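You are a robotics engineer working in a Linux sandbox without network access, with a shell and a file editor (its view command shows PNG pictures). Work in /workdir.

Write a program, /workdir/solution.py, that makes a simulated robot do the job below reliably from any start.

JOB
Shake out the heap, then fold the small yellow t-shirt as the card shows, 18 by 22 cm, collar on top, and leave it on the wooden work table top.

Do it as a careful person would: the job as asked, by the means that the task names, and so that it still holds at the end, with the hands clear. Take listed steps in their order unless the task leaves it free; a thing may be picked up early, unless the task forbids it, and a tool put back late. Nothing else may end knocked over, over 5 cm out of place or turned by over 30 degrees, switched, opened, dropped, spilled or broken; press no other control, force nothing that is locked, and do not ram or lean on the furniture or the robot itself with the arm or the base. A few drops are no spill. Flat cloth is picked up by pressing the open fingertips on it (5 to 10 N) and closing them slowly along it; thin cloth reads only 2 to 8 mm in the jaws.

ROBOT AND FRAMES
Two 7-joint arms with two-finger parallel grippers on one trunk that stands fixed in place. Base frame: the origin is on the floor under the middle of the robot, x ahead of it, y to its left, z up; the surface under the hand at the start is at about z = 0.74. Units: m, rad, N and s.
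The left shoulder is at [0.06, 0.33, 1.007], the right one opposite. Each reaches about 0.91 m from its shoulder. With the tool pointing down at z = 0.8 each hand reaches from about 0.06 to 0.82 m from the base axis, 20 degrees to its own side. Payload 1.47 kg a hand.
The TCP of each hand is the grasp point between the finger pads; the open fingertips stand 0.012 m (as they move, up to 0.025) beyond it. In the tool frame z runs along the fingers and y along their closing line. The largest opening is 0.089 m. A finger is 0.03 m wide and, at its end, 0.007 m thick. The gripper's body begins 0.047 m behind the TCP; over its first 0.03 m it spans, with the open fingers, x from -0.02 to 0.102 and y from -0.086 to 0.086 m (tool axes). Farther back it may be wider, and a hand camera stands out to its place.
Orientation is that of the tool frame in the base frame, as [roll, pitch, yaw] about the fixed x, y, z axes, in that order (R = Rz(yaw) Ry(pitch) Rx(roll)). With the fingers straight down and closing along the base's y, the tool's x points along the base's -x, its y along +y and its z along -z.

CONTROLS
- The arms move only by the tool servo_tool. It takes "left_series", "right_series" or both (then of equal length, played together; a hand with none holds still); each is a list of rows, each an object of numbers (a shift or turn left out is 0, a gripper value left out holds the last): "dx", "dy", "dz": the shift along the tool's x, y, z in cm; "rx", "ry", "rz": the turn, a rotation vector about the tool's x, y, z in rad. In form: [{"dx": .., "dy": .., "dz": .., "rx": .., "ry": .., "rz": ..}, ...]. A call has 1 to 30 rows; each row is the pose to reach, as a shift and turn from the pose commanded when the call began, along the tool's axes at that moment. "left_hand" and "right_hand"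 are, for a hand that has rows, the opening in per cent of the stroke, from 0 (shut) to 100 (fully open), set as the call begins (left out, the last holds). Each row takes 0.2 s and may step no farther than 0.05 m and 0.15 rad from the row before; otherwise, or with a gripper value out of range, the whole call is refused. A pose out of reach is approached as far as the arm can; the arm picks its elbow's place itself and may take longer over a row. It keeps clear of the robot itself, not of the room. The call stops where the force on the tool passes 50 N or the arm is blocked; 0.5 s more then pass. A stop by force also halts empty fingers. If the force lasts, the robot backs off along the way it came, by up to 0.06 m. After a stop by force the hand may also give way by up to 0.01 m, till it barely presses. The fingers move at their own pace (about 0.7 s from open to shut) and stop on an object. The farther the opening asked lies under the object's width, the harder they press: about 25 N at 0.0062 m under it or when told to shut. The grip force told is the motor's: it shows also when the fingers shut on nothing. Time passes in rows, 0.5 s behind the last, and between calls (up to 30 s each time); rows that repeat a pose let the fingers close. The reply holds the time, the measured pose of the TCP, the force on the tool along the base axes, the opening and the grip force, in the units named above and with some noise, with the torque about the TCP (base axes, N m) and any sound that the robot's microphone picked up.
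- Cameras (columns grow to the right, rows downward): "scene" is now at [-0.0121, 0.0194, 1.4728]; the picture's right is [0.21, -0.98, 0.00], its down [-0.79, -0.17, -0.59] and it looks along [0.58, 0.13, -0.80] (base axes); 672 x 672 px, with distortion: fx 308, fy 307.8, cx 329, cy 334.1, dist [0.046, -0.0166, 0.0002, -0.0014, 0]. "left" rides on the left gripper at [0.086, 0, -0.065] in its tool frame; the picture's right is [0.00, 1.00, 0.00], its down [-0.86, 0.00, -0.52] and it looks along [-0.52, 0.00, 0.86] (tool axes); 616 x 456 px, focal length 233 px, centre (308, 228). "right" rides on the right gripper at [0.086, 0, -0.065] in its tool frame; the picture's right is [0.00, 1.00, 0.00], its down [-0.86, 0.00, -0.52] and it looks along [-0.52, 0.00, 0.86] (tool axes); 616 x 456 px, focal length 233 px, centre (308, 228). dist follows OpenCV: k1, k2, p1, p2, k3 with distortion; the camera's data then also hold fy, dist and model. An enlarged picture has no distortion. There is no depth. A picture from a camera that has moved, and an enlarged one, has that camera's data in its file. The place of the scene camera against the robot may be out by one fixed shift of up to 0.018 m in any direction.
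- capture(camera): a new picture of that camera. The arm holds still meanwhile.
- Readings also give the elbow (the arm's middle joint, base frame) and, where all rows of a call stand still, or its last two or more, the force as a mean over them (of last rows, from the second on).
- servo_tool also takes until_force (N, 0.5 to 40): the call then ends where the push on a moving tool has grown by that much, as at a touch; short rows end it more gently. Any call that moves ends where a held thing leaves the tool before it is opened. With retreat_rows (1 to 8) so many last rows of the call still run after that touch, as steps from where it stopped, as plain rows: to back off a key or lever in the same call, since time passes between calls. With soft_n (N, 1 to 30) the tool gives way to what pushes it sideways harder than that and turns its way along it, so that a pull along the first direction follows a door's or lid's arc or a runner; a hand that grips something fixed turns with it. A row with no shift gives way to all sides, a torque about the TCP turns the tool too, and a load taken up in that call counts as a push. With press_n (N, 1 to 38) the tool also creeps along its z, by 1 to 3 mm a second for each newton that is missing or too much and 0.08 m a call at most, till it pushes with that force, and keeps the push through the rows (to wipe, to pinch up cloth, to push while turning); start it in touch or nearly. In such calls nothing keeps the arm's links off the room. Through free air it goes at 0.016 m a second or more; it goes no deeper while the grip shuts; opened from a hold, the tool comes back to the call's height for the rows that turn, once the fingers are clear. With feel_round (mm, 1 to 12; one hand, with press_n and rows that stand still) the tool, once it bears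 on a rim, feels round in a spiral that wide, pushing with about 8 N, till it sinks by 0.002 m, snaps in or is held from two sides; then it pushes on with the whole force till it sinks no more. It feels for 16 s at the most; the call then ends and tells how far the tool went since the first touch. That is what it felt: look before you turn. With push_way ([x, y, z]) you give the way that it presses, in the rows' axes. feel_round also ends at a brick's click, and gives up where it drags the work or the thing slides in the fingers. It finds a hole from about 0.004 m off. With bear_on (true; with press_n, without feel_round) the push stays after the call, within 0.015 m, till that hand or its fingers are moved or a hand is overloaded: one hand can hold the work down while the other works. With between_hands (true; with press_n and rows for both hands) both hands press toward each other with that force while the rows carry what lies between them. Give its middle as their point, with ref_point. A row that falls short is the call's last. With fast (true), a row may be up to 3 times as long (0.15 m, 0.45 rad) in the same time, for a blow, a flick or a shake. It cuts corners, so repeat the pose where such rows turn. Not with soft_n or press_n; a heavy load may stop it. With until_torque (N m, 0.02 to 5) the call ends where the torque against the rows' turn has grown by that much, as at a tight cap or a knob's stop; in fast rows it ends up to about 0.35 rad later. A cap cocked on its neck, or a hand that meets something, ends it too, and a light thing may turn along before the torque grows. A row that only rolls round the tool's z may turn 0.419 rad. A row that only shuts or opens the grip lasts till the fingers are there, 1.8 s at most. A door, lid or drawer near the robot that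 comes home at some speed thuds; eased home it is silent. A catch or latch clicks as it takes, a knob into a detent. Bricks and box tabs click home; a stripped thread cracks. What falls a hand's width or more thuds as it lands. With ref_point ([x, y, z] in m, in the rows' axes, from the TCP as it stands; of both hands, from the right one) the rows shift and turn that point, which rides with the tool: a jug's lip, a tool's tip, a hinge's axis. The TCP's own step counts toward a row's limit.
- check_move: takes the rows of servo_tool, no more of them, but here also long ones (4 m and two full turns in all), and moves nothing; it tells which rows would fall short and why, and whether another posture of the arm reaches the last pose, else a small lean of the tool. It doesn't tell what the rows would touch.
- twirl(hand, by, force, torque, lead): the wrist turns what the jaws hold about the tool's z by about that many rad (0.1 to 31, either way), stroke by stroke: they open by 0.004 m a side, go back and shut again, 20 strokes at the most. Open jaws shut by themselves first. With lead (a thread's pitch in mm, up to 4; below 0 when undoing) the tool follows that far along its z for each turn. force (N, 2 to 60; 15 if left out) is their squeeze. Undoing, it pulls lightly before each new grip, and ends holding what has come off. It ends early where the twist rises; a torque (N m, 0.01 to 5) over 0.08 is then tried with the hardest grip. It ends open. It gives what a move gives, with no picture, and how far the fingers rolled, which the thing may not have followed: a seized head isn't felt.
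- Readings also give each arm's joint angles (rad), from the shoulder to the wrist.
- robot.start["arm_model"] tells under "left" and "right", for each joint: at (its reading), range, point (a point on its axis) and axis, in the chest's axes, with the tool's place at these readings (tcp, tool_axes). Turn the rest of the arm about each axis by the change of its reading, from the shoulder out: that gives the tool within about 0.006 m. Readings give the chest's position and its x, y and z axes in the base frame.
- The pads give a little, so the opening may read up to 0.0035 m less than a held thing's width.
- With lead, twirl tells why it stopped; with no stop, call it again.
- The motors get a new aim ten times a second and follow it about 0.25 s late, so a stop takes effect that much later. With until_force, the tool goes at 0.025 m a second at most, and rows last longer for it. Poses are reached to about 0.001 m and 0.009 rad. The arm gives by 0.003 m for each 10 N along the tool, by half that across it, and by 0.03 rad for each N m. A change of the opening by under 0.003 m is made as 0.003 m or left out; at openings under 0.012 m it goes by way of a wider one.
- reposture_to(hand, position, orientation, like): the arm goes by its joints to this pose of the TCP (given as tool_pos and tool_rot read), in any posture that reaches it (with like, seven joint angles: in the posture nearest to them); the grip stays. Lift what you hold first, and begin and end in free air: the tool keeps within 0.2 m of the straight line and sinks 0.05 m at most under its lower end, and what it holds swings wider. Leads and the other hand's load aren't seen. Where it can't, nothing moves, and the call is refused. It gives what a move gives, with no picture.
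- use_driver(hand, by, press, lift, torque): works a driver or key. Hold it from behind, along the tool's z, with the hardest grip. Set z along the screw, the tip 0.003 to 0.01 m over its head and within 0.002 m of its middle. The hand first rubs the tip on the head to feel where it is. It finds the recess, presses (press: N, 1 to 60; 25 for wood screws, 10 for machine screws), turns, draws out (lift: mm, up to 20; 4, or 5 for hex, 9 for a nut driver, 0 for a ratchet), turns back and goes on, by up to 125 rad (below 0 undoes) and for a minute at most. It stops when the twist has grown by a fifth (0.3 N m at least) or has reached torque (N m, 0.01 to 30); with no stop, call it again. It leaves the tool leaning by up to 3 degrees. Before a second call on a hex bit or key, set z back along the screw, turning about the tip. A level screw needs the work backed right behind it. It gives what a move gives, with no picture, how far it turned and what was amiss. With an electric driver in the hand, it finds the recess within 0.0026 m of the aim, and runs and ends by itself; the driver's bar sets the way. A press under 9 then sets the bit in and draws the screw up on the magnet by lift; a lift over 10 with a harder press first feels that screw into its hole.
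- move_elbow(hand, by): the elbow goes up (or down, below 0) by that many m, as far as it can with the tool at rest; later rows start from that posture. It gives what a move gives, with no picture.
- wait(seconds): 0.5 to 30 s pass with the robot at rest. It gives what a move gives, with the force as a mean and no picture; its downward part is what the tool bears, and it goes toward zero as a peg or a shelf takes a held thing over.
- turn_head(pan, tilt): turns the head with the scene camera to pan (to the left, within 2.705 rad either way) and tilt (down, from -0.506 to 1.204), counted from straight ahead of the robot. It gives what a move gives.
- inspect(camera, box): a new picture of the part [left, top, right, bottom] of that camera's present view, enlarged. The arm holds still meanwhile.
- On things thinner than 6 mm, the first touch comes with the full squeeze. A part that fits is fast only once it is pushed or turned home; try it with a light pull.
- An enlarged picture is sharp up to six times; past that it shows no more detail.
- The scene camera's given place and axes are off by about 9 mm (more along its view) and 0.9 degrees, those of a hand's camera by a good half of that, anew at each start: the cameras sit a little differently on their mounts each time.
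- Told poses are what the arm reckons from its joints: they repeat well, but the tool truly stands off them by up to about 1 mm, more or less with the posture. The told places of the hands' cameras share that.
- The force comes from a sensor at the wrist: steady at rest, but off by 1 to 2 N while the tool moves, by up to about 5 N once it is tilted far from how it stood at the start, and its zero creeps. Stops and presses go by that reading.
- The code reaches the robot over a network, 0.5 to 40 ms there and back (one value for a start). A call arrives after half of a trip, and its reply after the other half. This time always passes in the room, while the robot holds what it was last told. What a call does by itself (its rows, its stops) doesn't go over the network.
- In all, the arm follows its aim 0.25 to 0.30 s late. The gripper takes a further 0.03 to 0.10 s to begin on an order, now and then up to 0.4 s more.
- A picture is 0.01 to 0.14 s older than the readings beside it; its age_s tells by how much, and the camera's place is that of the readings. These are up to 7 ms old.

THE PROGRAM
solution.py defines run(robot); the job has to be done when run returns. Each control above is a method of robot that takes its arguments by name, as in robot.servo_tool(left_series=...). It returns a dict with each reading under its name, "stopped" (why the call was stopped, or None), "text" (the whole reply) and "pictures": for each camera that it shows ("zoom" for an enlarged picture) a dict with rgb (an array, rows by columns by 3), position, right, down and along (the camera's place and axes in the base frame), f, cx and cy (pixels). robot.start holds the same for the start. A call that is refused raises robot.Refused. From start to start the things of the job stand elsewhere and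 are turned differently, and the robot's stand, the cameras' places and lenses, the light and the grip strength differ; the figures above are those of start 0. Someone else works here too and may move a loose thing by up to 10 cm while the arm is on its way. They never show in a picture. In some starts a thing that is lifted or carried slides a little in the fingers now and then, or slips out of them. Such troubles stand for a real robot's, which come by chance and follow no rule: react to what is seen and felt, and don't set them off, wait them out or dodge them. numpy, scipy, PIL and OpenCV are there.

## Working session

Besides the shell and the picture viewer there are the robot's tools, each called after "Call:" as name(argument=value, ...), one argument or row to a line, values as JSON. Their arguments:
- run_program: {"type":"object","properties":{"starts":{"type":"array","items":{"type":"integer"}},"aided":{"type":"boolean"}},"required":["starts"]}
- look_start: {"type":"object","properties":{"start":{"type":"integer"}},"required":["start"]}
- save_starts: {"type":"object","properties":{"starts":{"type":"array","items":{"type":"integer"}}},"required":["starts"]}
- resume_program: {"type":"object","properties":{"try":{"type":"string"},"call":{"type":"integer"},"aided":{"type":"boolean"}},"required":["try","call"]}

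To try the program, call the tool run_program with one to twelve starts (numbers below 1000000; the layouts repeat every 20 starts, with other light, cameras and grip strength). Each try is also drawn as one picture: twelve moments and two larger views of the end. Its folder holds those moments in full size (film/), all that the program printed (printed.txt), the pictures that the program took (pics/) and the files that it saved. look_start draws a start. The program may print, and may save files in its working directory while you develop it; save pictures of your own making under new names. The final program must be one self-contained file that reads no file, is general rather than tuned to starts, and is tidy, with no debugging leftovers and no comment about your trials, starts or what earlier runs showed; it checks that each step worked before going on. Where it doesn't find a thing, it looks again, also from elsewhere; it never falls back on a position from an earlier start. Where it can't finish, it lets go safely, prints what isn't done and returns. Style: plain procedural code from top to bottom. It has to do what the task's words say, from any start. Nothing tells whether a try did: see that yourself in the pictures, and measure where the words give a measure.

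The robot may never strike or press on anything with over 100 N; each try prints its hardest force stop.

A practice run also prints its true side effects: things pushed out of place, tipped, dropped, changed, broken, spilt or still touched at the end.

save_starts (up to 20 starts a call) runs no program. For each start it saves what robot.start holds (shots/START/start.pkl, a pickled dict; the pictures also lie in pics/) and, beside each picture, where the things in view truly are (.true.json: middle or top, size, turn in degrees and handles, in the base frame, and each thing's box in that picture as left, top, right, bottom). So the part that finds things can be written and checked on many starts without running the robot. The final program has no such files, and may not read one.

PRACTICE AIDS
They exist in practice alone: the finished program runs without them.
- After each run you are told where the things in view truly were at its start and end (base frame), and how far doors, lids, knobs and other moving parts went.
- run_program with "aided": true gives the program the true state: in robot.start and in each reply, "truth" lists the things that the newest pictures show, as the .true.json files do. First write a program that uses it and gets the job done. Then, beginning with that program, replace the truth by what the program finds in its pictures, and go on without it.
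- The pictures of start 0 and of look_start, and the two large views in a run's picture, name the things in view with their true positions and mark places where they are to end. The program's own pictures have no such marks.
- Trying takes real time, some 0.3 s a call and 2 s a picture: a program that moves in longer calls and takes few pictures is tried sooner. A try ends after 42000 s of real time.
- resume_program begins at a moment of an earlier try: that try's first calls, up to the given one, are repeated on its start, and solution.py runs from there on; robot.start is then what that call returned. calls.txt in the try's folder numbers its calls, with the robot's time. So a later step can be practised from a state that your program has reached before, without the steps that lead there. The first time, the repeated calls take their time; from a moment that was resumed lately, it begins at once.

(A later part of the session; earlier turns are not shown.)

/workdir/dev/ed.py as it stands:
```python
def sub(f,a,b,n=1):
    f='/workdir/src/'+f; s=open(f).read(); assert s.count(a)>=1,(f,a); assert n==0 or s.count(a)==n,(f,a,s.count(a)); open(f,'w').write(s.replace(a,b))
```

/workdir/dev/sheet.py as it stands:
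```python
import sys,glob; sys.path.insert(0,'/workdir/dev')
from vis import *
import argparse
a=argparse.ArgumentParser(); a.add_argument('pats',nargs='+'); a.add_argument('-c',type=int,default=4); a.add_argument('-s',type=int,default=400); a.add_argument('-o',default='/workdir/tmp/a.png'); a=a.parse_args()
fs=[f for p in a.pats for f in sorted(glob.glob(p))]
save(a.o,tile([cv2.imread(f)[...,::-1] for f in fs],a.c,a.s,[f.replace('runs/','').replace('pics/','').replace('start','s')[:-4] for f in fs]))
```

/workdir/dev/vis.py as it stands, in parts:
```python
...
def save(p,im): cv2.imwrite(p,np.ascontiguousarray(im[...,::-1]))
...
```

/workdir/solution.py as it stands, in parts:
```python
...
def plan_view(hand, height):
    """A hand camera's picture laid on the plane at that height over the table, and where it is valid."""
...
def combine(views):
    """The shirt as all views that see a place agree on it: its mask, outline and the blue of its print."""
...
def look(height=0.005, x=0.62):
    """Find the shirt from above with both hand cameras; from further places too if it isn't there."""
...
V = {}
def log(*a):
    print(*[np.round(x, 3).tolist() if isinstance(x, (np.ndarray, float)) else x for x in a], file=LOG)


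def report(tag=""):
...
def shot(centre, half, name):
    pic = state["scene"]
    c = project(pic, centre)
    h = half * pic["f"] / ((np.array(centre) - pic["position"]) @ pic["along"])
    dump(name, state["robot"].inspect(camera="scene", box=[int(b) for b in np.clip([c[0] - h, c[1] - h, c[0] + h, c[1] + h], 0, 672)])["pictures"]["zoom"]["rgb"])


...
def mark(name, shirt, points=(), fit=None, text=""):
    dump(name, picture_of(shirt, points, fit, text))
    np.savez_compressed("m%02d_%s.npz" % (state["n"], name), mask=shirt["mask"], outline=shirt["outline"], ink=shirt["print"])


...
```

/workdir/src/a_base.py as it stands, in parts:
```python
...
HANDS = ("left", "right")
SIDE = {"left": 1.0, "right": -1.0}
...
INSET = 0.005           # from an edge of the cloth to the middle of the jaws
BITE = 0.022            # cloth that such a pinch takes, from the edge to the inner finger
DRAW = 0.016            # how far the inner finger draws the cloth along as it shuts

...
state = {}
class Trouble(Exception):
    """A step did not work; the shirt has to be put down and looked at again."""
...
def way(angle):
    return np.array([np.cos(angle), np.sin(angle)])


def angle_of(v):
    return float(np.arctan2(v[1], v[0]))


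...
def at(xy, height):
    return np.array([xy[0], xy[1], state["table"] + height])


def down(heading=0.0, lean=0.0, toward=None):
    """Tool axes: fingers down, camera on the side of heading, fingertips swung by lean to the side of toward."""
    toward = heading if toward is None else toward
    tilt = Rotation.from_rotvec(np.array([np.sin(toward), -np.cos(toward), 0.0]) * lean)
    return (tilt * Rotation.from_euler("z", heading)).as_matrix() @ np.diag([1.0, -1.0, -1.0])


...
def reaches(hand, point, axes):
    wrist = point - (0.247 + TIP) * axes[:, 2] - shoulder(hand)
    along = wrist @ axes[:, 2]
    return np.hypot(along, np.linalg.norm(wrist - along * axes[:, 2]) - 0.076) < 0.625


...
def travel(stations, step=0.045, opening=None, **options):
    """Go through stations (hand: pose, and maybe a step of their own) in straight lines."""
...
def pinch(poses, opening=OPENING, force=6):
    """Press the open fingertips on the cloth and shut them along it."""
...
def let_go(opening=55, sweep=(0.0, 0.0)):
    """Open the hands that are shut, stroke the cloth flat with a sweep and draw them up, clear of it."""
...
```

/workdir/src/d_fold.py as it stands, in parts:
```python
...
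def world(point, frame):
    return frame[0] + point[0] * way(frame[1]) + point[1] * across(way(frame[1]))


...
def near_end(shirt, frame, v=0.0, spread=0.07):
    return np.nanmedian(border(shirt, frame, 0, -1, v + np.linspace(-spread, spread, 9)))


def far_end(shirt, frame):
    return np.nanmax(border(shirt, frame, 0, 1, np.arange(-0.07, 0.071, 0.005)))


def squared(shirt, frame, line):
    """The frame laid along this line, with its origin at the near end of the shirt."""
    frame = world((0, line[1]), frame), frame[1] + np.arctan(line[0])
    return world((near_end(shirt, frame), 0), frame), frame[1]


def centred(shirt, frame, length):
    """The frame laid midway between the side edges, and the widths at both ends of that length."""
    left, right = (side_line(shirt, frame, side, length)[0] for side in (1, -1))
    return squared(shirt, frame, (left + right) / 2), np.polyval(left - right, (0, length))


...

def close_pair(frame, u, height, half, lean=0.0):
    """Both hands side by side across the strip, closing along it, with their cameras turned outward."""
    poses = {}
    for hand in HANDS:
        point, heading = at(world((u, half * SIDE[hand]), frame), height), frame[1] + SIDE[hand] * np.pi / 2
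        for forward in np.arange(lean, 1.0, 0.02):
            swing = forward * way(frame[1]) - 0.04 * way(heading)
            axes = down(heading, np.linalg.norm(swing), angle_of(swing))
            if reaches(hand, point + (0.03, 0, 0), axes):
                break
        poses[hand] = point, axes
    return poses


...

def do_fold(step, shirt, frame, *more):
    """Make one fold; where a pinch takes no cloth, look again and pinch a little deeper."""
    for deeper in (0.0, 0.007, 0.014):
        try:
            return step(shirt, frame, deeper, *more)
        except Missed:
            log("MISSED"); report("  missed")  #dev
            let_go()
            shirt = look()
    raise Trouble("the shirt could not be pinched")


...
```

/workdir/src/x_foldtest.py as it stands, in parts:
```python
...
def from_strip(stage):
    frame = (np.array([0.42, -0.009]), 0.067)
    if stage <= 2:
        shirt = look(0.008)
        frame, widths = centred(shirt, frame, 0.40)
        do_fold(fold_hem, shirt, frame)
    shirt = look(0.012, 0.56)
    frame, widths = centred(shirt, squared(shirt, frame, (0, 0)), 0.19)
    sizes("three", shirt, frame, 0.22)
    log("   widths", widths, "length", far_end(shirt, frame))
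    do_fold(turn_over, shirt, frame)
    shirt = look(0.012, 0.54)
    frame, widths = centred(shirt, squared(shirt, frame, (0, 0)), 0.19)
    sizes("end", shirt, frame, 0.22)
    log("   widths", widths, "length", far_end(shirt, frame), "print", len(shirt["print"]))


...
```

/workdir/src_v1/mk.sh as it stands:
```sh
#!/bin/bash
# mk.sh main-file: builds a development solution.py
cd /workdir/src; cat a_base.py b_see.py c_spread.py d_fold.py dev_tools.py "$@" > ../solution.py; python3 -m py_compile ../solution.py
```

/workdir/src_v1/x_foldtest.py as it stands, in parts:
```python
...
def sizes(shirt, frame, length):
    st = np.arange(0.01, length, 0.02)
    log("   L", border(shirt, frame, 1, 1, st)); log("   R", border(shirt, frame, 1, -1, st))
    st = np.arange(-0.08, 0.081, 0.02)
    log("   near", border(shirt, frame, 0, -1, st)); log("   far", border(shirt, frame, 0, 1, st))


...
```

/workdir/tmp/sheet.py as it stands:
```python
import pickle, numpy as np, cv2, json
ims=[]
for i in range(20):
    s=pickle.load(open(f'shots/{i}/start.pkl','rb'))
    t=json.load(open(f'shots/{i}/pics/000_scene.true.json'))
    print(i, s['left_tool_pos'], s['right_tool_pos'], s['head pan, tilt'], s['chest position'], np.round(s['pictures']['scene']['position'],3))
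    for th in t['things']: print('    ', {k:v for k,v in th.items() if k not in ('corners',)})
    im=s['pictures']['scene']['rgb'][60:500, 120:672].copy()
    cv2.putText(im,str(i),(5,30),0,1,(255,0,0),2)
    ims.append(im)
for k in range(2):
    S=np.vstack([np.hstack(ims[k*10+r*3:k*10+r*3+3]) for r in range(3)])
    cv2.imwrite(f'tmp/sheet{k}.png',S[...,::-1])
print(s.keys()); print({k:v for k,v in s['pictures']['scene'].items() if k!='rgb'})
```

```bash
cd /workdir; d=$(ls -d runs/011*); cat $d/log.txt | cut -c1-260; python3 dev/sheet.py "$d/d*.jpg" -c 4 -s 480
```

```text
start 12:11:29
      servo 1 rows 0.8 s 2 real   
      servo 1 rows 0.7 s 2 real   
look t 191.5 | l [0.621, 0.149, 1.1] F [0.5, 0.1, 0.1] w 0.0887 | r [0.619, -0.15, 1.1] F [0.0, 0.1, 0.2] w 0.0887
        Q [0.429, 0.113, -0.077, 1.562, -0.113, 1.161, 0.382] [0.363, 0.103, -0.005, 1.576, -0.129, 1.152, 0.393]
     T H [[0.432, -0.028, 0.75], [0.429, 0.003, 0.757]] S [[0.764, -0.039, 0.765], [0.757, 0.035, 0.755]] N [0.849, 0.017, 0.742] open 0.49 top 0.768 {}
      servo 6 rows 2.7 s 7 real   
      servo 4 rows 2.1 s 17 real   
      servo 4 rows 1.4 s 20 real   
  pressed t 197.7 | l [0.416, 0.063, 0.743] F [0.1, -0.1, 0.6] w 0.0352 | r [0.426, -0.082, 0.743] F [-0.7, -0.5, 3.2] w 0.0359
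        Q [0.576, 0.25, 0.068, 2.426, -0.108, 0.382, 2.377] [0.483, 0.243, 0.106, 2.44, -0.091, 0.372, 2.175]
     T H [[0.432, -0.028, 0.75], [0.429, 0.002, 0.757]] S [[0.764, -0.039, 0.765], [0.757, 0.035, 0.755]] N [0.849, 0.017, 0.742] open 0.49 top 0.768 {}
      servo 3 rows 1.7 s 34 real   
  closed t 199.4 | l [0.418, 0.062, 0.745] F [1.1, 0.4, 6.3] w 0.0025 | r [0.428, -0.081, 0.745] F [-0.3, 0.6, 5.7] w 0.0029
        Q [0.576, 0.246, 0.066, 2.424, -0.11, 0.379, 2.379] [0.482, 0.241, 0.106, 2.438, -0.089, 0.372, 2.173]
     T H [[0.42, -0.031, 0.752], [0.415, 0.0, 0.757]] S [[0.752, -0.041, 0.765], [0.745, 0.033, 0.755]] N [0.837, 0.014, 0.742] open 0.48 top 0.768 {}
      servo 10 rows 3.3 s 65 real   
   collar seen 0.31 hem -0.003
      servo 7 rows 2.3 s 47 real   
  folded t 205.0 | l [0.694, 0.081, 0.773] F [-0.3, 0.1, 0.0] w 0.0021 | r [0.702, -0.063, 0.772] F [-0.4, 0.7, -0.3] w 0.0029
        Q [0.351, 0.899, 0.019, 1.204, 0.021, 1.007, 1.988] [0.354, 0.904, 0.054, 1.211, -0.033, 0.937, 1.901]
     T H [[0.707, -0.011, 0.776], [0.695, 0.059, 0.747]] S [[0.632, -0.048, 0.757], [0.621, 0.028, 0.753]] N [0.712, 0.009, 0.742] open 0.25 top 0.782 {}
      servo 7 rows 2.9 s 27 real   
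  released t 207.9 | l [0.728, 0.086, 0.861] F [0.1, 0.1, 0.0] w 0.0401 | r [0.735, -0.064, 0.861] F [0.1, 0.2, 0.1] w 0.0401
        Q [0.335, 1.007, 0.009, 0.754, 0.026, 1.349, 1.972] [0.351, 1.002, 0.044, 0.782, -0.021, 1.271, 1.874]
     T H [[0.718, -0.008, 0.745], [0.695, 0.059, 0.747]] S [[0.631, -0.048, 0.757], [0.621, 0.028, 0.753]] N [0.712, 0.009, 0.742] open 0.25 top 0.78 {}
      servo 6 rows 2.7 s 8 real   
      servo 1 rows 0.7 s 2 real   
look t 211.3 | l [0.559, 0.15, 1.1] F [0.6, -0.2, 0.0] w 0.0883 | r [0.561, -0.15, 1.1] F [0.4, 0.6, -0.1] w 0.0887
        Q [0.262, -0.086, 0.133, 1.791, -0.124, 1.136, 0.429] [0.229, -0.086, 0.162, 1.791, -0.117, 1.129, 0.429]
     T H [[0.718, -0.008, 0.745], [0.695, 0.059, 0.747]] S [[0.631, -0.048, 0.757], [0.621, 0.028, 0.753]] N [0.712, 0.009, 0.742] open 0.25 top 0.78 {}
## three frame [0.503, -0.001] 0.056
   L [0.087, 0.088, 0.087, 0.088, 0.089, 0.09, 0.091, 0.09, 0.088, 0.089, 0.082]
   R [-0.085, -0.088, -0.087, -0.088, -0.09, -0.089, -0.09, -0.089, -0.088, -0.089, -0.08]
   near [0.006, 0.003, 0.0, 0.001, -0.002, -0.001, 0.0, -0.001, 0.001]
   far [0.216, 0.219, 0.218, 0.218, 0.21, 0.21, 0.219, 0.216, 0.213]
   widths [0.176, 0.179] length 0.221
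      servo 6 rows 2.1 s 6 real   
      servo 4 rows 1.5 s 13 real   GAP 0.148
      servo 4 rows 1.3 s 27 real   GAP 0.148
  pressed t 216.2 | l [0.51, 0.069, 0.751] F [0.3, -0.1, 0.3] w 0.0485 | r [0.518, -0.07, 0.751] F [-0.2, 0.6, 0.1] w 0.0488
        Q [0.375, 0.391, 0.152, 2.203, -0.286, 0.408, 2.393] [0.347, 0.405, 0.169, 2.183, -0.253, 0.408, 2.238]
     T H [[0.718, -0.008, 0.745], [0.695, 0.059, 0.747]] S [[0.631, -0.048, 0.757], [0.621, 0.028, 0.753]] N [0.712, 0.009, 0.742] open 0.25 top 0.779 {}
      servo 3 rows 2.4 s 74 real   GAP 0.147
  closed t 218.6 | l [0.512, 0.069, 0.75] F [0.1, 0.5, 7.5] w 0.0061 | r [0.519, -0.069, 0.75] F [-0.5, 0.3, 6.8] w 0.0044
        Q [0.37, 0.396, 0.154, 2.199, -0.283, 0.401, 2.388] [0.351, 0.412, 0.164, 2.18, -0.257, 0.4, 2.241]
     T H [[0.7, -0.014, 0.745], [0.685, 0.057, 0.748]] S [[0.619, -0.05, 0.758], [0.613, 0.027, 0.753]] N [0.704, 0.007, 0.742] open 0.24 top 0.777 {}
      servo 9 rows 2.3 s 64 real   GAP 0.147
      servo 14 rows 3.6 s 98 real   GAP 0.147
  turned t 224.5 | l [0.67, 0.078, 0.771] F [0.3, -0.4, -0.6] w 0.0061 | r [0.677, -0.061, 0.769] F [-0.6, 0.4, -0.5] w 0.004
        Q [0.248, 0.836, 0.19, 1.333, -0.131, 0.969, 2.077] [0.276, 0.904, 0.192, 1.216, -0.133, 1.026, 1.983]
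     T H [[0.497, -0.058, 0.746], [0.514, 0.055, 0.747]] S [[0.553, -0.047, 0.749], [0.558, 0.03, 0.757]] N [0.474, 0.004, 0.742] open 0.27 top 0.787 {}
      servo 7 rows 2.9 s 43 real   GAP 0.147
  released t 227.4 | l [0.7, 0.081, 0.86] F [0.2, 0.1, -0.1] w 0.0536 | r [0.707, -0.061, 0.86] F [-0.1, 0.2, -0.3] w 0.0532
        Q [0.262, 0.862, 0.178, 1.019, -0.106, 1.251, 2.039] [0.302, 0.97, 0.176, 0.829, -0.112, 1.339, 1.946]
     T H [[0.497, -0.058, 0.746], [0.514, 0.055, 0.747]] S [[0.553, -0.047, 0.749], [0.558, 0.03, 0.757]] N [0.474, 0.004, 0.742] open 0.29 top 0.774 {}
      servo 6 rows 2.7 s 14 real   
      servo 1 rows 1.5 s 8 real   
look t 231.6 | l [0.54, 0.151, 1.1] F [0.9, -0.2, -0.2] w 0.0883 | r [0.539, -0.15, 1.1] F [0.3, 0.0, -0.3] w 0.0887
        Q [0.023, -0.161, 0.358, 1.859, -0.072, 1.127, 0.405] [0.024, -0.166, 0.358, 1.862, -0.068, 1.126, 0.403]
     T H [[0.497, -0.058, 0.746], [0.514, 0.055, 0.747]] S [[0.553, -0.047, 0.749], [0.558, 0.03, 0.757]] N [0.474, 0.004, 0.742] open 0.29 top 0.774 {}
## end frame [0.469, 0.012] -0.002
   L [0.091, 0.093, 0.106, 0.104, 0.102, 0.1, 0.096, 0.092, 0.09, 0.09, 0.09]
   R [-0.095, -0.101, -0.107, -0.104, -0.102, -0.098, -0.096, -0.094, -0.092, -0.092, -0.09]
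   near [0.006, -0.008, 0.0, 0.002, 0.002, -0.0, -0.01, -0.002, 0.004]
   far [0.228, 0.228, 0.23, 0.23, 0.232, 0.234, 0.236, 0.234, 0.226]
   widths [0.221, 0.18] length 0.236 print 455
end 12:21:37
```

View /workdir/tmp/a.png

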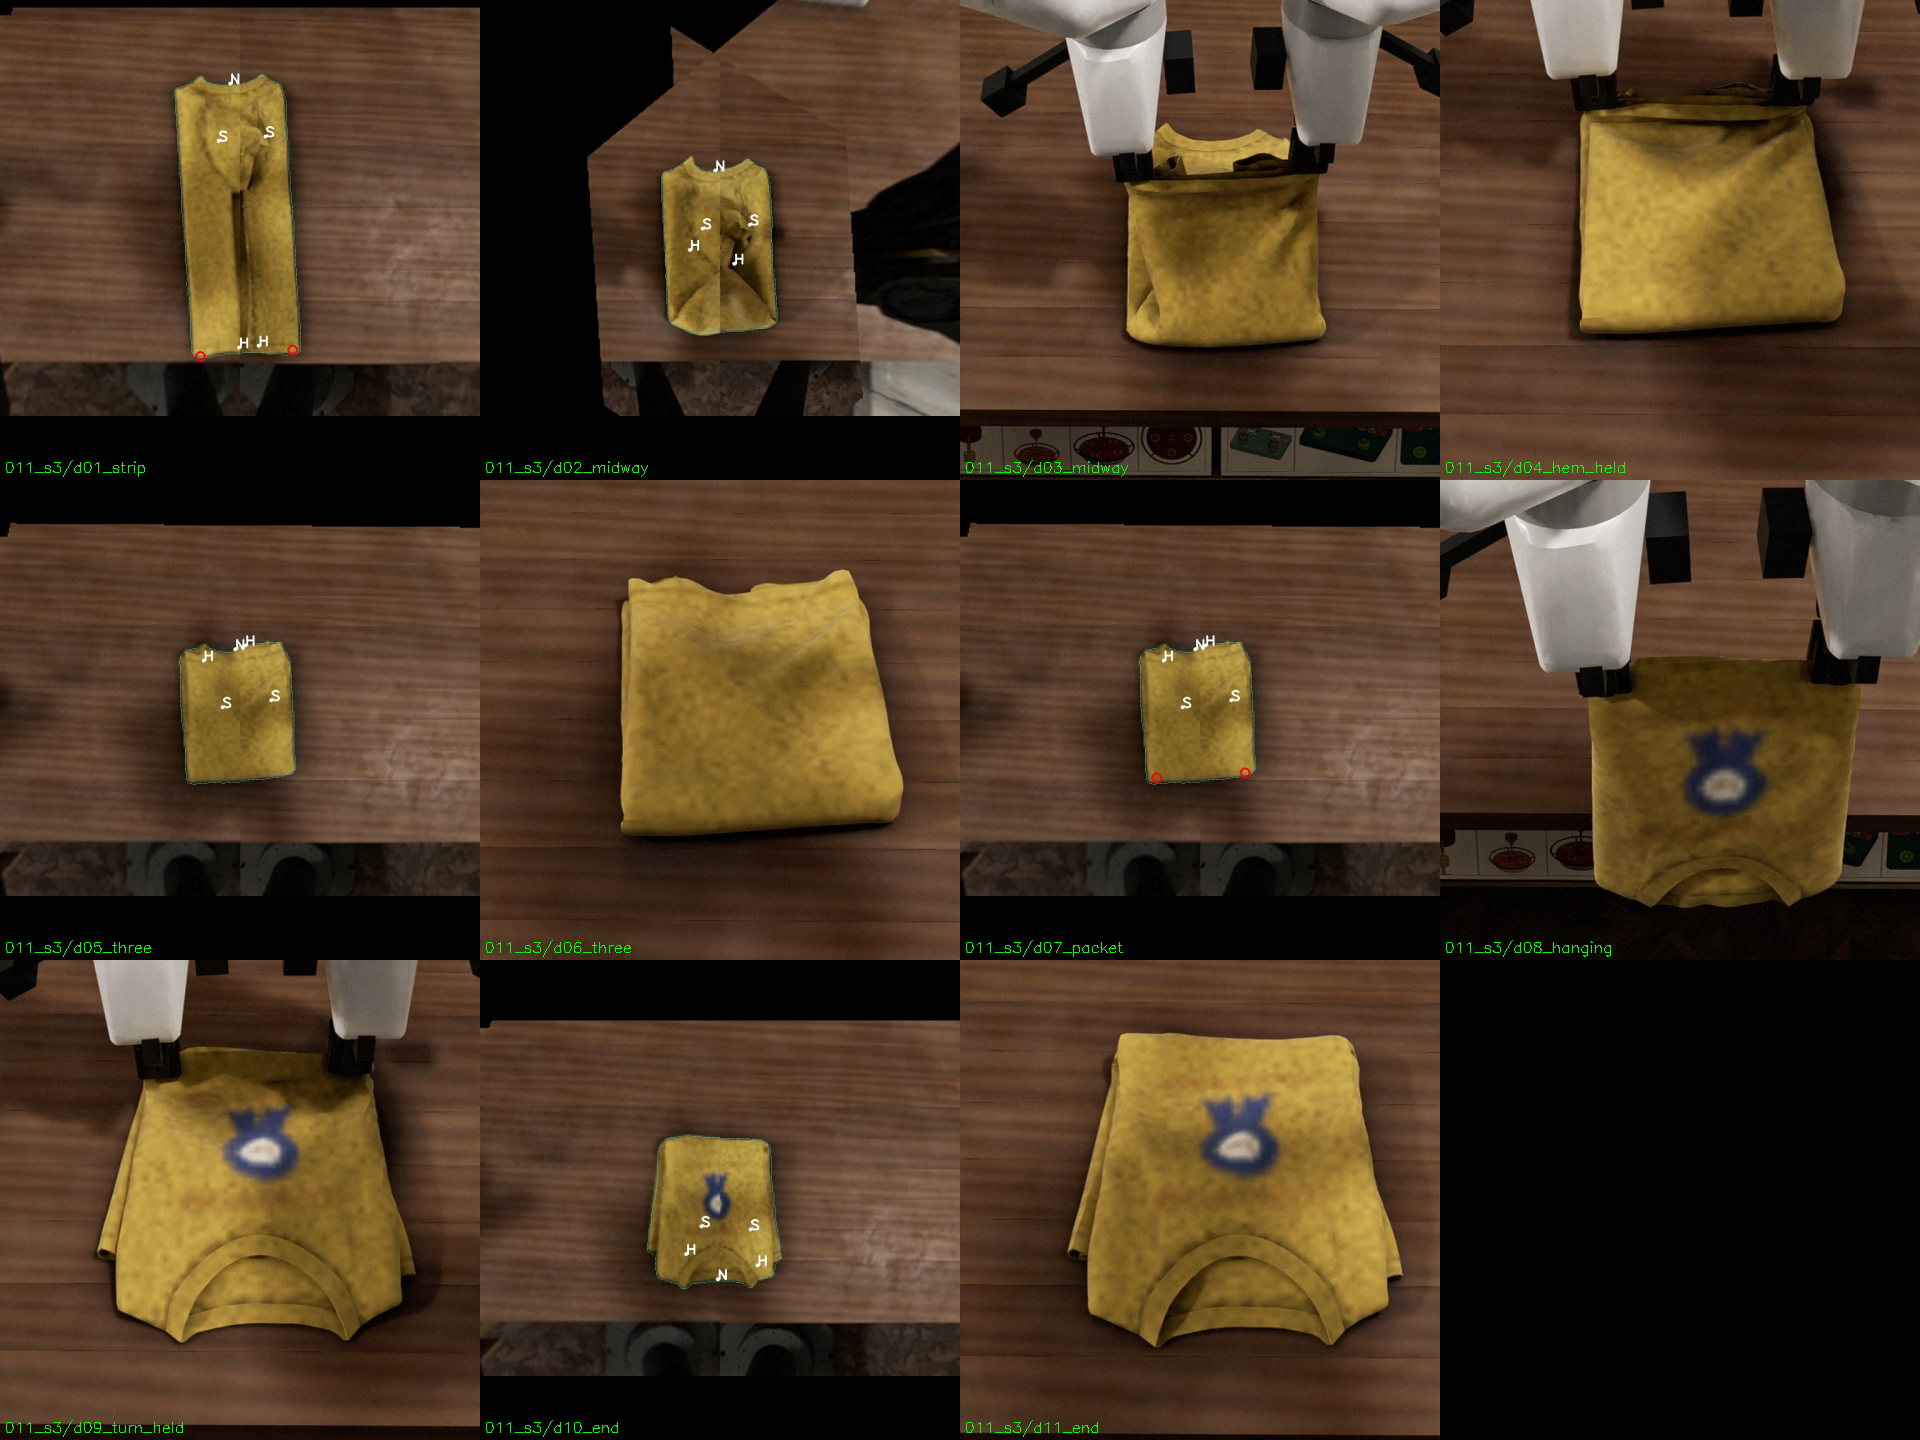

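```bash
cd /workdir; ls runs/011_start3/film; cp runs/011_start3/film.png tmp/b.png; python3 dev/sheet.py 'runs/011_start3/d0[38]*.jpg' -c 2 -s 800
```

```text
00_189s.png
01_189s.png
02_190s.png
03_190s.png
04_203s.png
05_203s.png
06_213s.png
07_213s.png
08_227s.png
09_227s.png
10_232s.png
11_232s.png
```

View /workdir/tmp/b.png

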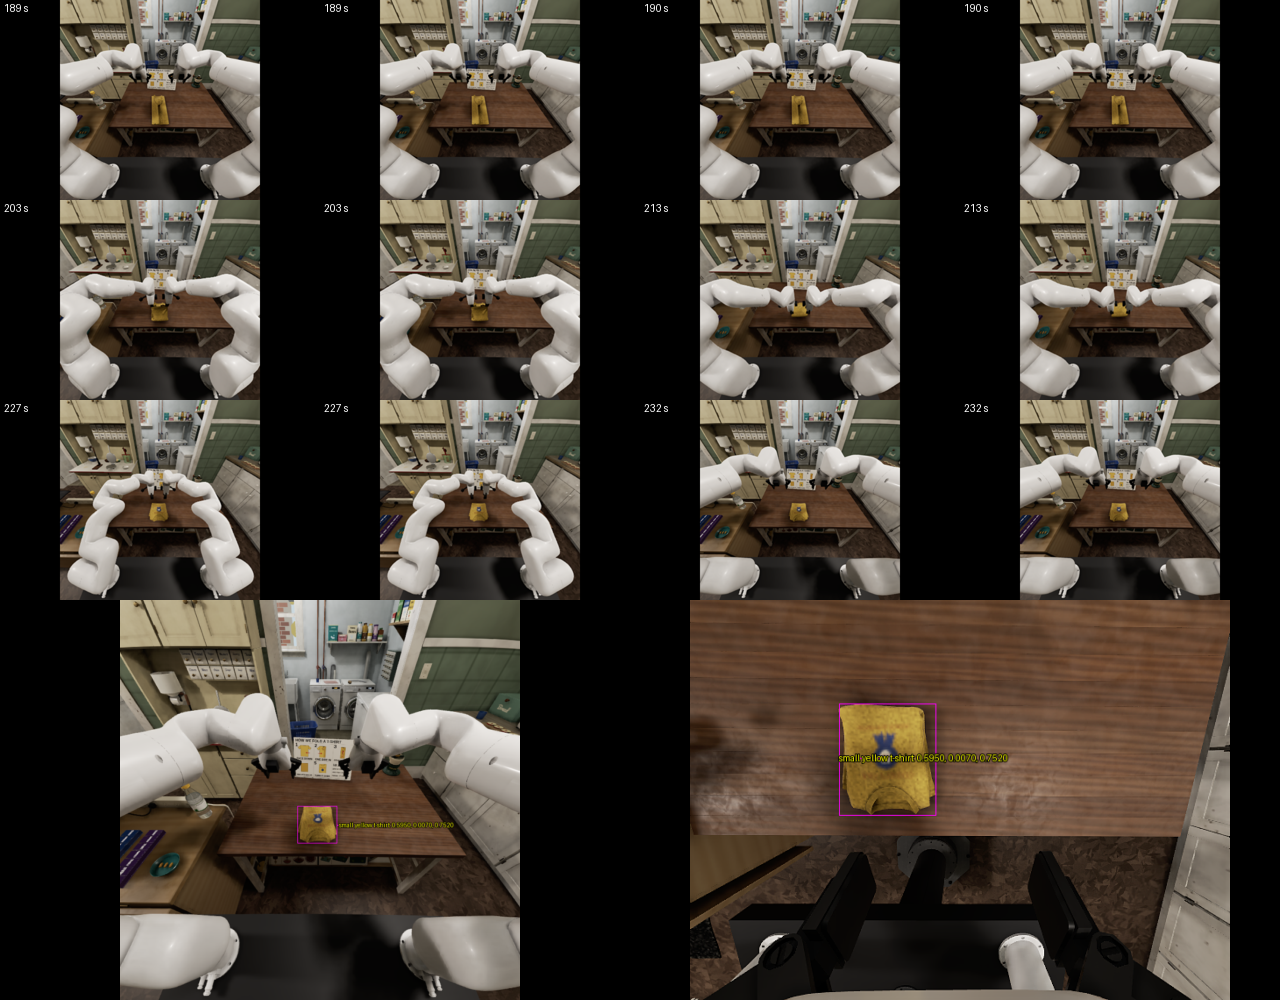

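```bash
cd /workdir; python3 - <<'E'
from PIL import Image
ims=[Image.open(f'runs/011_start3/film/{n}.png').convert('RGB') for n in ('04_203s','06_213s','08_227s')]
print(ims[0].size)
W=ims[0].size[0]
out=Image.new('RGB',(1800,600))
for k,i in enumerate(ims):
    out.paste(i.crop((int(W*.32),int(W*.3),int(W*.68),int(W*.66))).resize((600,600),Image.LANCZOS),(600*k,0))
out.save('tmp/a.png')
E
```

```text
(640, 400)
```

View /workdir/tmp/a.png

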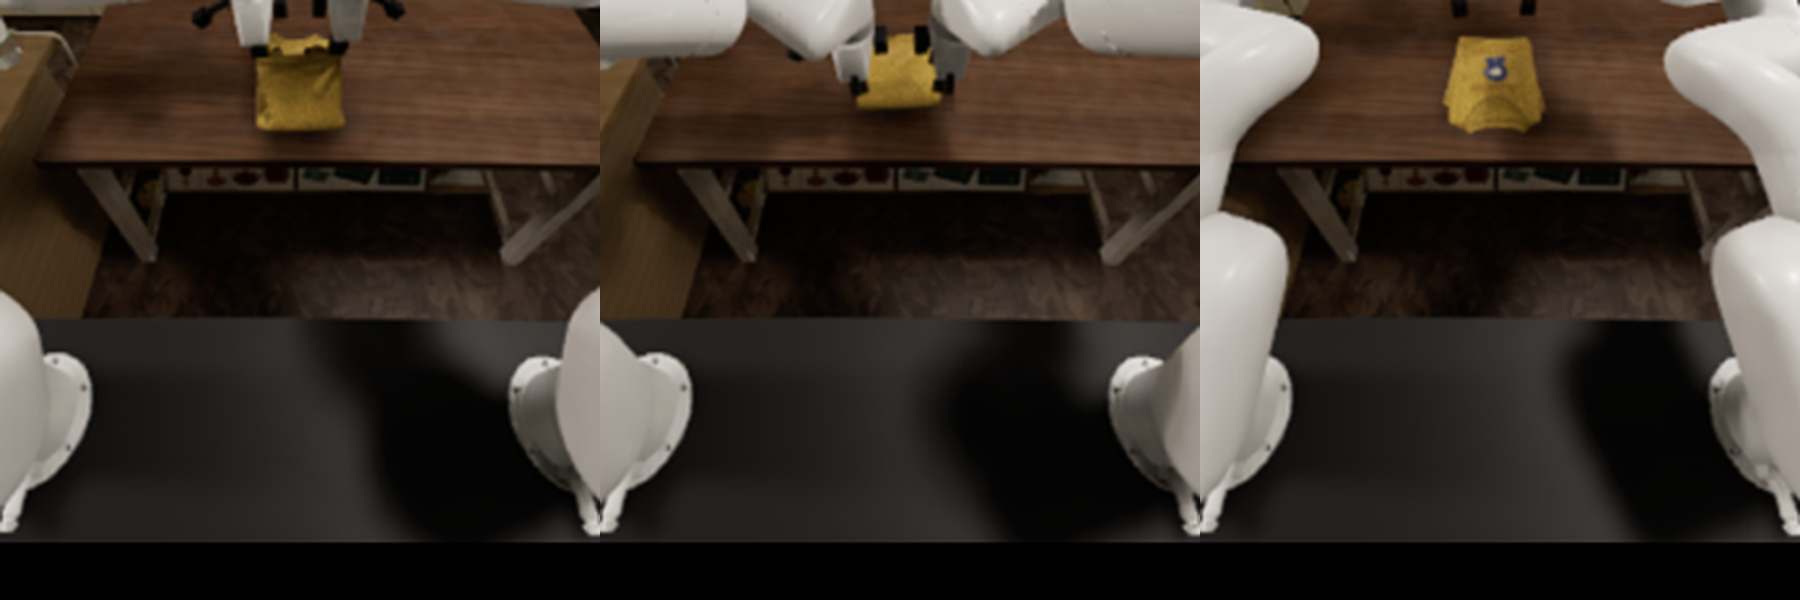

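```bash
cd /workdir; python3 - <<'E'
s=open('src/d_fold.py').read()
a=s.index('def close_pair('); b=s.index('def do_fold(')
new='''def close_pair(frame, u, height, lean=0.0):
    """Both hands side by side across the strip, closing along it, with their cameras turned outward."""
    poses = {}
    for hand in HANDS:
        point, heading = at(world((u, SPAN / 2 * SIDE[hand]), frame), height), frame[1] + SIDE[hand] * np.pi / 2
        for forward in np.arange(lean, 1.0, 0.02):
            swing = forward * way(frame[1]) - V.get("splay", 0.1) * way(heading)
            axes = down(heading, np.linalg.norm(swing), angle_of(swing))
            if reaches(hand, point + (0.008, 0, 0), axes):
                break
        poses[hand] = point, axes
    return poses


def fold_hem(shirt, frame, deeper):
    """Take the hem in both hands, draw the shirt nearer and lay the hem on the collar."""
    hem = np.mean([near_end(shirt, frame, side * SPAN / 2, 0.008) for side in (1, -1)])
    poses = close_pair(frame, hem + INSET + V.get("hem_in", 0.003) + deeper, 0.004, 0.08)
    mark("strip", shirt, [p[0] for p in poses.values()])  #dev
    pinch(poses)
    edge = (state["edge"] - frame[0][0]) / np.cos(frame[1])
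    travel([close_pair(frame, u, height) for u, height in
            ((hem, 0.03), (edge - 0.075, 0.19), (edge + 0.03, 0.17), (edge + 0.11, 0.14))])
    held = combine([plan_view(hand, 0.006) for hand in HANDS])
    if held is None:
        raise Trouble("the collar is not to be seen")
    mark("midway", held)  #dev
    shot(at((0.52, 0), 0.05), 0.22, "midway")  #dev
    collar = far_end(held, frame)
    log("   collar seen", collar, "hem", hem, "edge", edge)  #dev
    if not 0.2 < collar - edge < 0.36:
        raise Trouble("the collar is not where it should be")
    end = collar - V.get("short", 0.010) - BITE - 0.003 - deeper
    travel([close_pair(frame, end - back, height) for back, height in ((0.05, 0.09), (0.012, 0.052), (0, 0.032))], 0.035)
    report("  folded")  #dev
    shot(at((0.55, 0), 0), 0.17, "hem_held")  #dev
    let_go(45, way(frame[1]) * 0.035)


def turn_over(shirt, frame, deeper):
    """Take all layers at the open end, let the folded shirt hang and lay it down on its other face."""
    end = far_end(shirt, frame)
    poses = close_pair(frame, end - V.get("deep", 0.018) - deeper, 0.01, V.get("turn_lean", -0.16))
    mark("packet", shirt, [p[0] for p in poses.values()])  #dev
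    pinch(poses, V.get("open", 45), V.get("force", 9))
    shot(at((0.58, 0), 0), 0.17, "pinched")  #dev
    travel([close_pair(frame, end + u, height, lean) for u, height, lean in
            ((-0.025, 0.05, 0), (-0.04, 0.16, 0.1), (0.0, 0.25, 0.3), (0.05, 0.25, 0.4))])
    report("  hanging")  #dev
    shot(at((0.68, 0), 0.13), 0.19, "hanging")  #dev
    travel([close_pair(frame, end + u, height, 0.4) for u, height in
            ((0.03, 0.18), (-0.06, 0.095), (-0.14, 0.04), (-0.17, 0.022))], 0.04)
    report("  turned")  #dev
    let_go(55, -way(frame[1]) * 0.035)


'''
open('src/d_fold.py','w').write(s[:a]+new+s[b:])
import sys; sys.path.insert(0,'dev')
from ed import sub
sub('a_base.py','''DRAW = 0.016 ''','''SPAN = 0.118            # between the hands where they work side by side
DRAW = 0.016 ''')
sub('x_foldtest.py','''    shirt = look(0.012, 0.56)''','''    shirt = look(0.012, 0.54)''')
sub('x_foldtest.py','''    shirt = look(0.012, 0.54)
    frame, widths = centred(shirt, squared(shirt, frame, (0, 0)), 0.19)
    sizes("end"''','''    shirt = look(0.012, 0.56)
    frame, widths = centred(shirt, squared(shirt, frame, (0, 0)), 0.19)
    sizes("end"''')
E
src/mk.sh x_foldtest.py; cat > tmp/t4.py <<'E'
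src=open('/workdir/solution.py').read()
import os; os.chdir('/workdir/tmp')
g={}; exec(src,g)
import numpy as np
g['state'].update(table=0.74,edge=0.404)
fr=(np.array([0.44,0.0]),0.06)
for u,h,l in ((0.2,0.01,-0.16),(0.22,0.01,-0.16),(0.24,0.01,-0.16),(0.18,0.16,0.1),(0.27,0.25,0.4),(-0.11,0.19,0),(0.05,0.022,0.4)):
    p=g['close_pair'](fr,u,h,l)
    print(u,h,l,[ (np.round(p[k][0],3).tolist(), np.round(p[k][1][:,2],2).tolist()) for k in p], round(g['gap'](p),3))
E
python3 tmp/t4.py | head -20
```

```text
0.2 0.01 -0.16 [([0.636, 0.071, 0.75], [-0.15, -0.11, -0.98]), ([0.643, -0.047, 0.75], [-0.16, 0.09, -0.98])] 0.138
0.22 0.01 -0.16 [([0.656, 0.072, 0.75], [-0.15, -0.11, -0.98]), ([0.663, -0.046, 0.75], [-0.13, 0.09, -0.99])] 0.138
0.24 0.01 -0.16 [([0.676, 0.073, 0.75], [-0.13, -0.11, -0.99]), ([0.683, -0.045, 0.75], [-0.07, 0.1, -0.99])] 0.138
0.18 0.16 0.1 [([0.616, 0.07, 0.9], [0.11, -0.09, -0.99]), ([0.623, -0.048, 0.9], [0.09, 0.11, -0.99])] 0.138
0.27 0.25 0.4 [([0.706, 0.075, 0.99], [0.39, -0.07, -0.92]), ([0.713, -0.043, 0.99], [0.38, 0.12, -0.92])] 0.137
-0.11 0.19 0 [([0.327, 0.052, 0.93], [0.01, -0.1, -1.0]), ([0.334, -0.065, 0.93], [-0.01, 0.1, -1.0])] 0.138
0.05 0.022 0.4 [([0.486, 0.062, 0.762], [0.39, -0.07, -0.92]), ([0.493, -0.056, 0.762], [0.38, 0.12, -0.92])] 0.137
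```

Call:
resume_program(
  try="009_start3",
  call=134,
  aided=true,
)

```text
start 3: the program ran to its end; ended at 227 s after 35 calls; force stops 0; side effects: none; picture: runs/012_start3/film.png
truly, at the start (base frame, m): wooden work table top top [0.805, -0.105, 0.74], turned -90.0 degrees; small yellow t-shirt middle [0.579, 0.152, 0.774], its own corners (two of the hem, then the upper outer ends) [[0.648, 0.152, 0.742], [0.591, 0.152, 0.741], [0.55, 0.246, 0.741], [0.638, 0.07, 0.745]], the middle of its top edge [0.488, 0.157, 0.741], 21% lying open
truly, at the end (base frame, m): wooden work table top top [0.805, -0.105, 0.74], turned -90.0 degrees; small yellow t-shirt middle [0.604, -0.005, 0.758], its own corners (two of the hem, then the upper outer ends) [[0.48, -0.023, 0.75], [0.482, 0.008, 0.754], [0.619, -0.031, 0.764], [0.62, 0.036, 0.76]], the middle of its top edge [0.514, -0.008, 0.749], 27% lying open
```

```bash
cd /workdir; d=$(ls -d runs/012*); grep -v " Q \[" $d/log.txt | cut -c1-220; python3 dev/sheet.py "$d/d*.jpg" -c 4 -s 480; cat $d/calls.txt | tail -40 | tr '\n' ';'
```

```text
start 12:26:10
      servo 1 rows 0.8 s 3 real   
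      servo 1 rows 0.7 s 3 real   
look t 191.5 | l [0.621, 0.149, 1.1] F [0.5, 0.1, 0.1] w 0.0887 | r [0.619, -0.15, 1.1] F [0.0, 0.1, 0.2] w 0.0887
     T H [[0.432, -0.028, 0.75], [0.429, 0.003, 0.757]] S [[0.764, -0.039, 0.765], [0.757, 0.035, 0.755]] N [0.849, 0.017, 0.742] open 0.49 top 0.768 {}
      servo 6 rows 1.9 s 7 real   GAP 0.149
      servo 4 rows 1.4 s 13 real   GAP 0.139
      servo 4 rows 1.3 s 25 real   GAP 0.139
  pressed t 196.1 | l [0.42, 0.049, 0.744] F [0.2, 0.2, 0.6] w 0.0352 | r [0.429, -0.067, 0.744] F [-0.1, 0.7, 3.5] w 0.0359
     T H [[0.432, -0.027, 0.75], [0.429, 0.001, 0.757]] S [[0.764, -0.039, 0.765], [0.757, 0.035, 0.755]] N [0.849, 0.017, 0.742] open 0.49 top 0.769 {}
      servo 3 rows 1.7 s 41 real   GAP 0.137
  closed t 197.8 | l [0.422, 0.049, 0.746] F [1.5, 0.5, 5.9] w 0.0029 | r [0.43, -0.067, 0.745] F [0.9, 0.6, 6.6] w 0.0032
     T H [[0.432, -0.031, 0.759], [0.418, 0.0, 0.76]] S [[0.752, -0.04, 0.765], [0.746, 0.033, 0.755]] N [0.838, 0.014, 0.742] open 0.49 top 0.768 {}
      servo 11 rows 3.5 s 199 real   GAP 0.138
   collar seen 0.248 hem -0.003 edge -0.015
      servo 6 rows 2.8 s 88 real   GAP 0.137
  folded t 204.1 | l [0.628, 0.064, 0.772] F [0.3, 0.1, 0.0] w 0.0029 | r [0.636, -0.054, 0.77] F [-0.3, 0.4, 0.2] w 0.0032
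     T H [[0.641, -0.016, 0.777], [0.646, 0.022, 0.765]] S [[0.573, -0.052, 0.757], [0.564, 0.025, 0.753]] N [0.654, 0.005, 0.742] open 0.25 top 0.781 {}
      servo 7 rows 2.7 s 56 real   GAP 0.139
  released t 206.8 | l [0.663, 0.071, 0.861] F [0.3, 0.2, 0.0] w 0.0401 | r [0.67, -0.057, 0.861] F [0.1, 0.4, -0.1] w 0.0401
     T H [[0.654, -0.016, 0.745], [0.649, 0.017, 0.744]] S [[0.572, -0.052, 0.758], [0.563, 0.024, 0.753]] N [0.654, 0.005, 0.742] open 0.25 top 0.775 {}
      servo 6 rows 2.5 s 11 real   
      servo 1 rows 1.6 s 7 real   
look t 210.9 | l [0.54, 0.15, 1.101] F [0.6, -0.1, -0.3] w 0.0887 | r [0.539, -0.151, 1.101] F [0.2, 0.8, 0.1] w 0.0887
     T H [[0.654, -0.016, 0.745], [0.649, 0.017, 0.744]] S [[0.572, -0.052, 0.758], [0.563, 0.024, 0.753]] N [0.654, 0.005, 0.742] open 0.25 top 0.775 {}
## three frame [0.44, -0.004] 0.051
   L [0.086, 0.087, 0.088, 0.089, 0.088, 0.091, 0.088, 0.089, 0.09, 0.089, 0.086]
   R [-0.084, -0.087, -0.088, -0.089, -0.088, -0.089, -0.088, -0.089, -0.09, -0.089, -0.08]
   near [0.004, 0.003, 0.0, -0.001, 0.0, -0.001, -0.001, -0.001, 0.001]
   far [0.211, 0.222, 0.219, 0.214, 0.213, 0.214, 0.225, 0.222, 0.211]
   widths [0.175, 0.18] length 0.228
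      servo 6 rows 2.0 s 8 real   GAP 0.149
      servo 4 rows 1.3 s 18 real   GAP 0.139
      servo 4 rows 1.4 s 43 real   GAP 0.140
  pressed t 215.6 | l [0.646, 0.066, 0.745] F [0.5, 1.1, 2.7] w 0.0395 | r [0.652, -0.051, 0.746] F [0.4, -0.1, 2.4] w 0.0405
     T H [[0.653, -0.016, 0.745], [0.649, 0.017, 0.744]] S [[0.572, -0.052, 0.757], [0.563, 0.024, 0.753]] N [0.654, 0.005, 0.742] open 0.25 top 0.774 {}
      servo 3 rows 1.5 s 65 real   GAP 0.137
  closed t 217.1 | l [0.646, 0.064, 0.747] F [-2.0, 0.8, 9.2] w 0.0044 | r [0.652, -0.05, 0.748] F [-1.6, 0.1, 9.7] w 0.0047
     T H [[0.656, -0.015, 0.751], [0.658, 0.015, 0.745]] S [[0.583, -0.052, 0.756], [0.574, 0.025, 0.753]] N [0.66, 0.002, 0.742] open 0.24 top 0.775 {}
      servo 10 rows 2.6 s 68 real  MISS 0.008 GAP 0.136
  hanging t 219.7 | l [0.714, 0.07, 0.983] F [0.9, -0.2, -0.3] w 0.004 | r [0.72, -0.05, 0.982] F [0.3, 0.6, -0.6] w 0.004
     T H [[0.724, -0.016, 0.988], [0.744, 0.036, 0.984]] S [[0.732, -0.042, 0.862], [0.759, 0.023, 0.863]] N [0.748, -0.018, 0.972] open 0.12 top 0.994 {}
      servo 10 rows 2.6 s 63 real   GAP 0.137
  turned t 222.3 | l [0.495, 0.058, 0.763] F [1.1, 0.2, -0.3] w 0.004 | r [0.502, -0.059, 0.762] F [0.5, -0.2, -0.6] w 0.004
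     T H [[0.503, -0.023, 0.769], [0.498, 0.012, 0.778]] S [[0.617, -0.031, 0.764], [0.619, 0.036, 0.761]] N [0.511, -0.007, 0.76] open 0.25 top 0.805 {}
      servo 7 rows 2.1 s 29 real   GAP 0.136
  released t 224.4 | l [0.442, 0.06, 0.85] F [1.0, 0.5, -0.2] w 0.0488 | r [0.449, -0.066, 0.848] F [0.1, -0.1, -0.4] w 0.0492
     T H [[0.48, -0.023, 0.75], [0.482, 0.008, 0.754]] S [[0.619, -0.031, 0.764], [0.62, 0.036, 0.76]] N [0.514, -0.008, 0.749] open 0.27 top 0.804 {}
      servo 6 rows 1.9 s 7 real   
      servo 1 rows 0.7 s 2 real   
look t 227.0 | l [0.56, 0.15, 1.1] F [0.7, 0.1, -0.1] w 0.0887 | r [0.56, -0.15, 1.1] F [0.0, 0.5, -0.3] w 0.0887
     T H [[0.48, -0.023, 0.75], [0.482, 0.008, 0.754]] S [[0.619, -0.031, 0.764], [0.62, 0.036, 0.76]] N [0.514, -0.008, 0.749] open 0.27 top 0.804 {}
## end frame [0.469, 0.002] -0.008
   L [0.085, 0.087, 0.09, 0.092, 0.092, 0.094, 0.094, 0.094, 0.097, 0.095, 0.089]
   R [-0.089, -0.089, -0.088, -0.088, -0.092, -0.094, -0.094, -0.096, -0.095, -0.095, -0.089]
   near [0.005, 0.002, 0.0, 0.0, 0.0, -0.002, -0.002, -0.002, -0.005]
   far [0.213, 0.216, 0.214, 0.212, 0.21, 0.216, 0.224, 0.224, 0.221]
   widths [0.173, 0.196] length 0.224 print 449
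end 12:39:22
130 178.9 s servo_tool;131 181.9 s servo_tool;132 184.1 s servo_tool;133 187.3 s reposture_to;134 190.0 s servo_tool;135 190.0 s capture;136 190.8 s servo_tool;137 191.5 s servo_tool;138 191.6 s capture;139 191.6 s capture;140 193.4 s servo_tool;141 194.8 s servo_tool;142 196.1 s servo_tool;143 197.8 s servo_tool;144 201.3 s servo_tool;145 201.4 s capture;146 201.4 s capture;147 201.5 s inspect;148 204.1 s servo_tool;149 204.1 s inspect;150 206.8 s servo_tool;151 209.3 s servo_tool;152 210.9 s servo_tool;153 210.9 s capture;154 210.9 s capture;155 211.0 s inspect;156 212.9 s servo_tool;157 214.2 s servo_tool;158 215.6 s servo_tool;159 217.1 s servo_tool;160 217.1 s inspect;161 219.7 s servo_tool;162 219.7 s inspect;163 222.3 s servo_tool;164 224.4 s servo_tool;165 226.3 s servo_tool;166 227.0 s servo_tool;167 227.1 s capture;168 227.1 s capture;169 227.2 s inspect;
```

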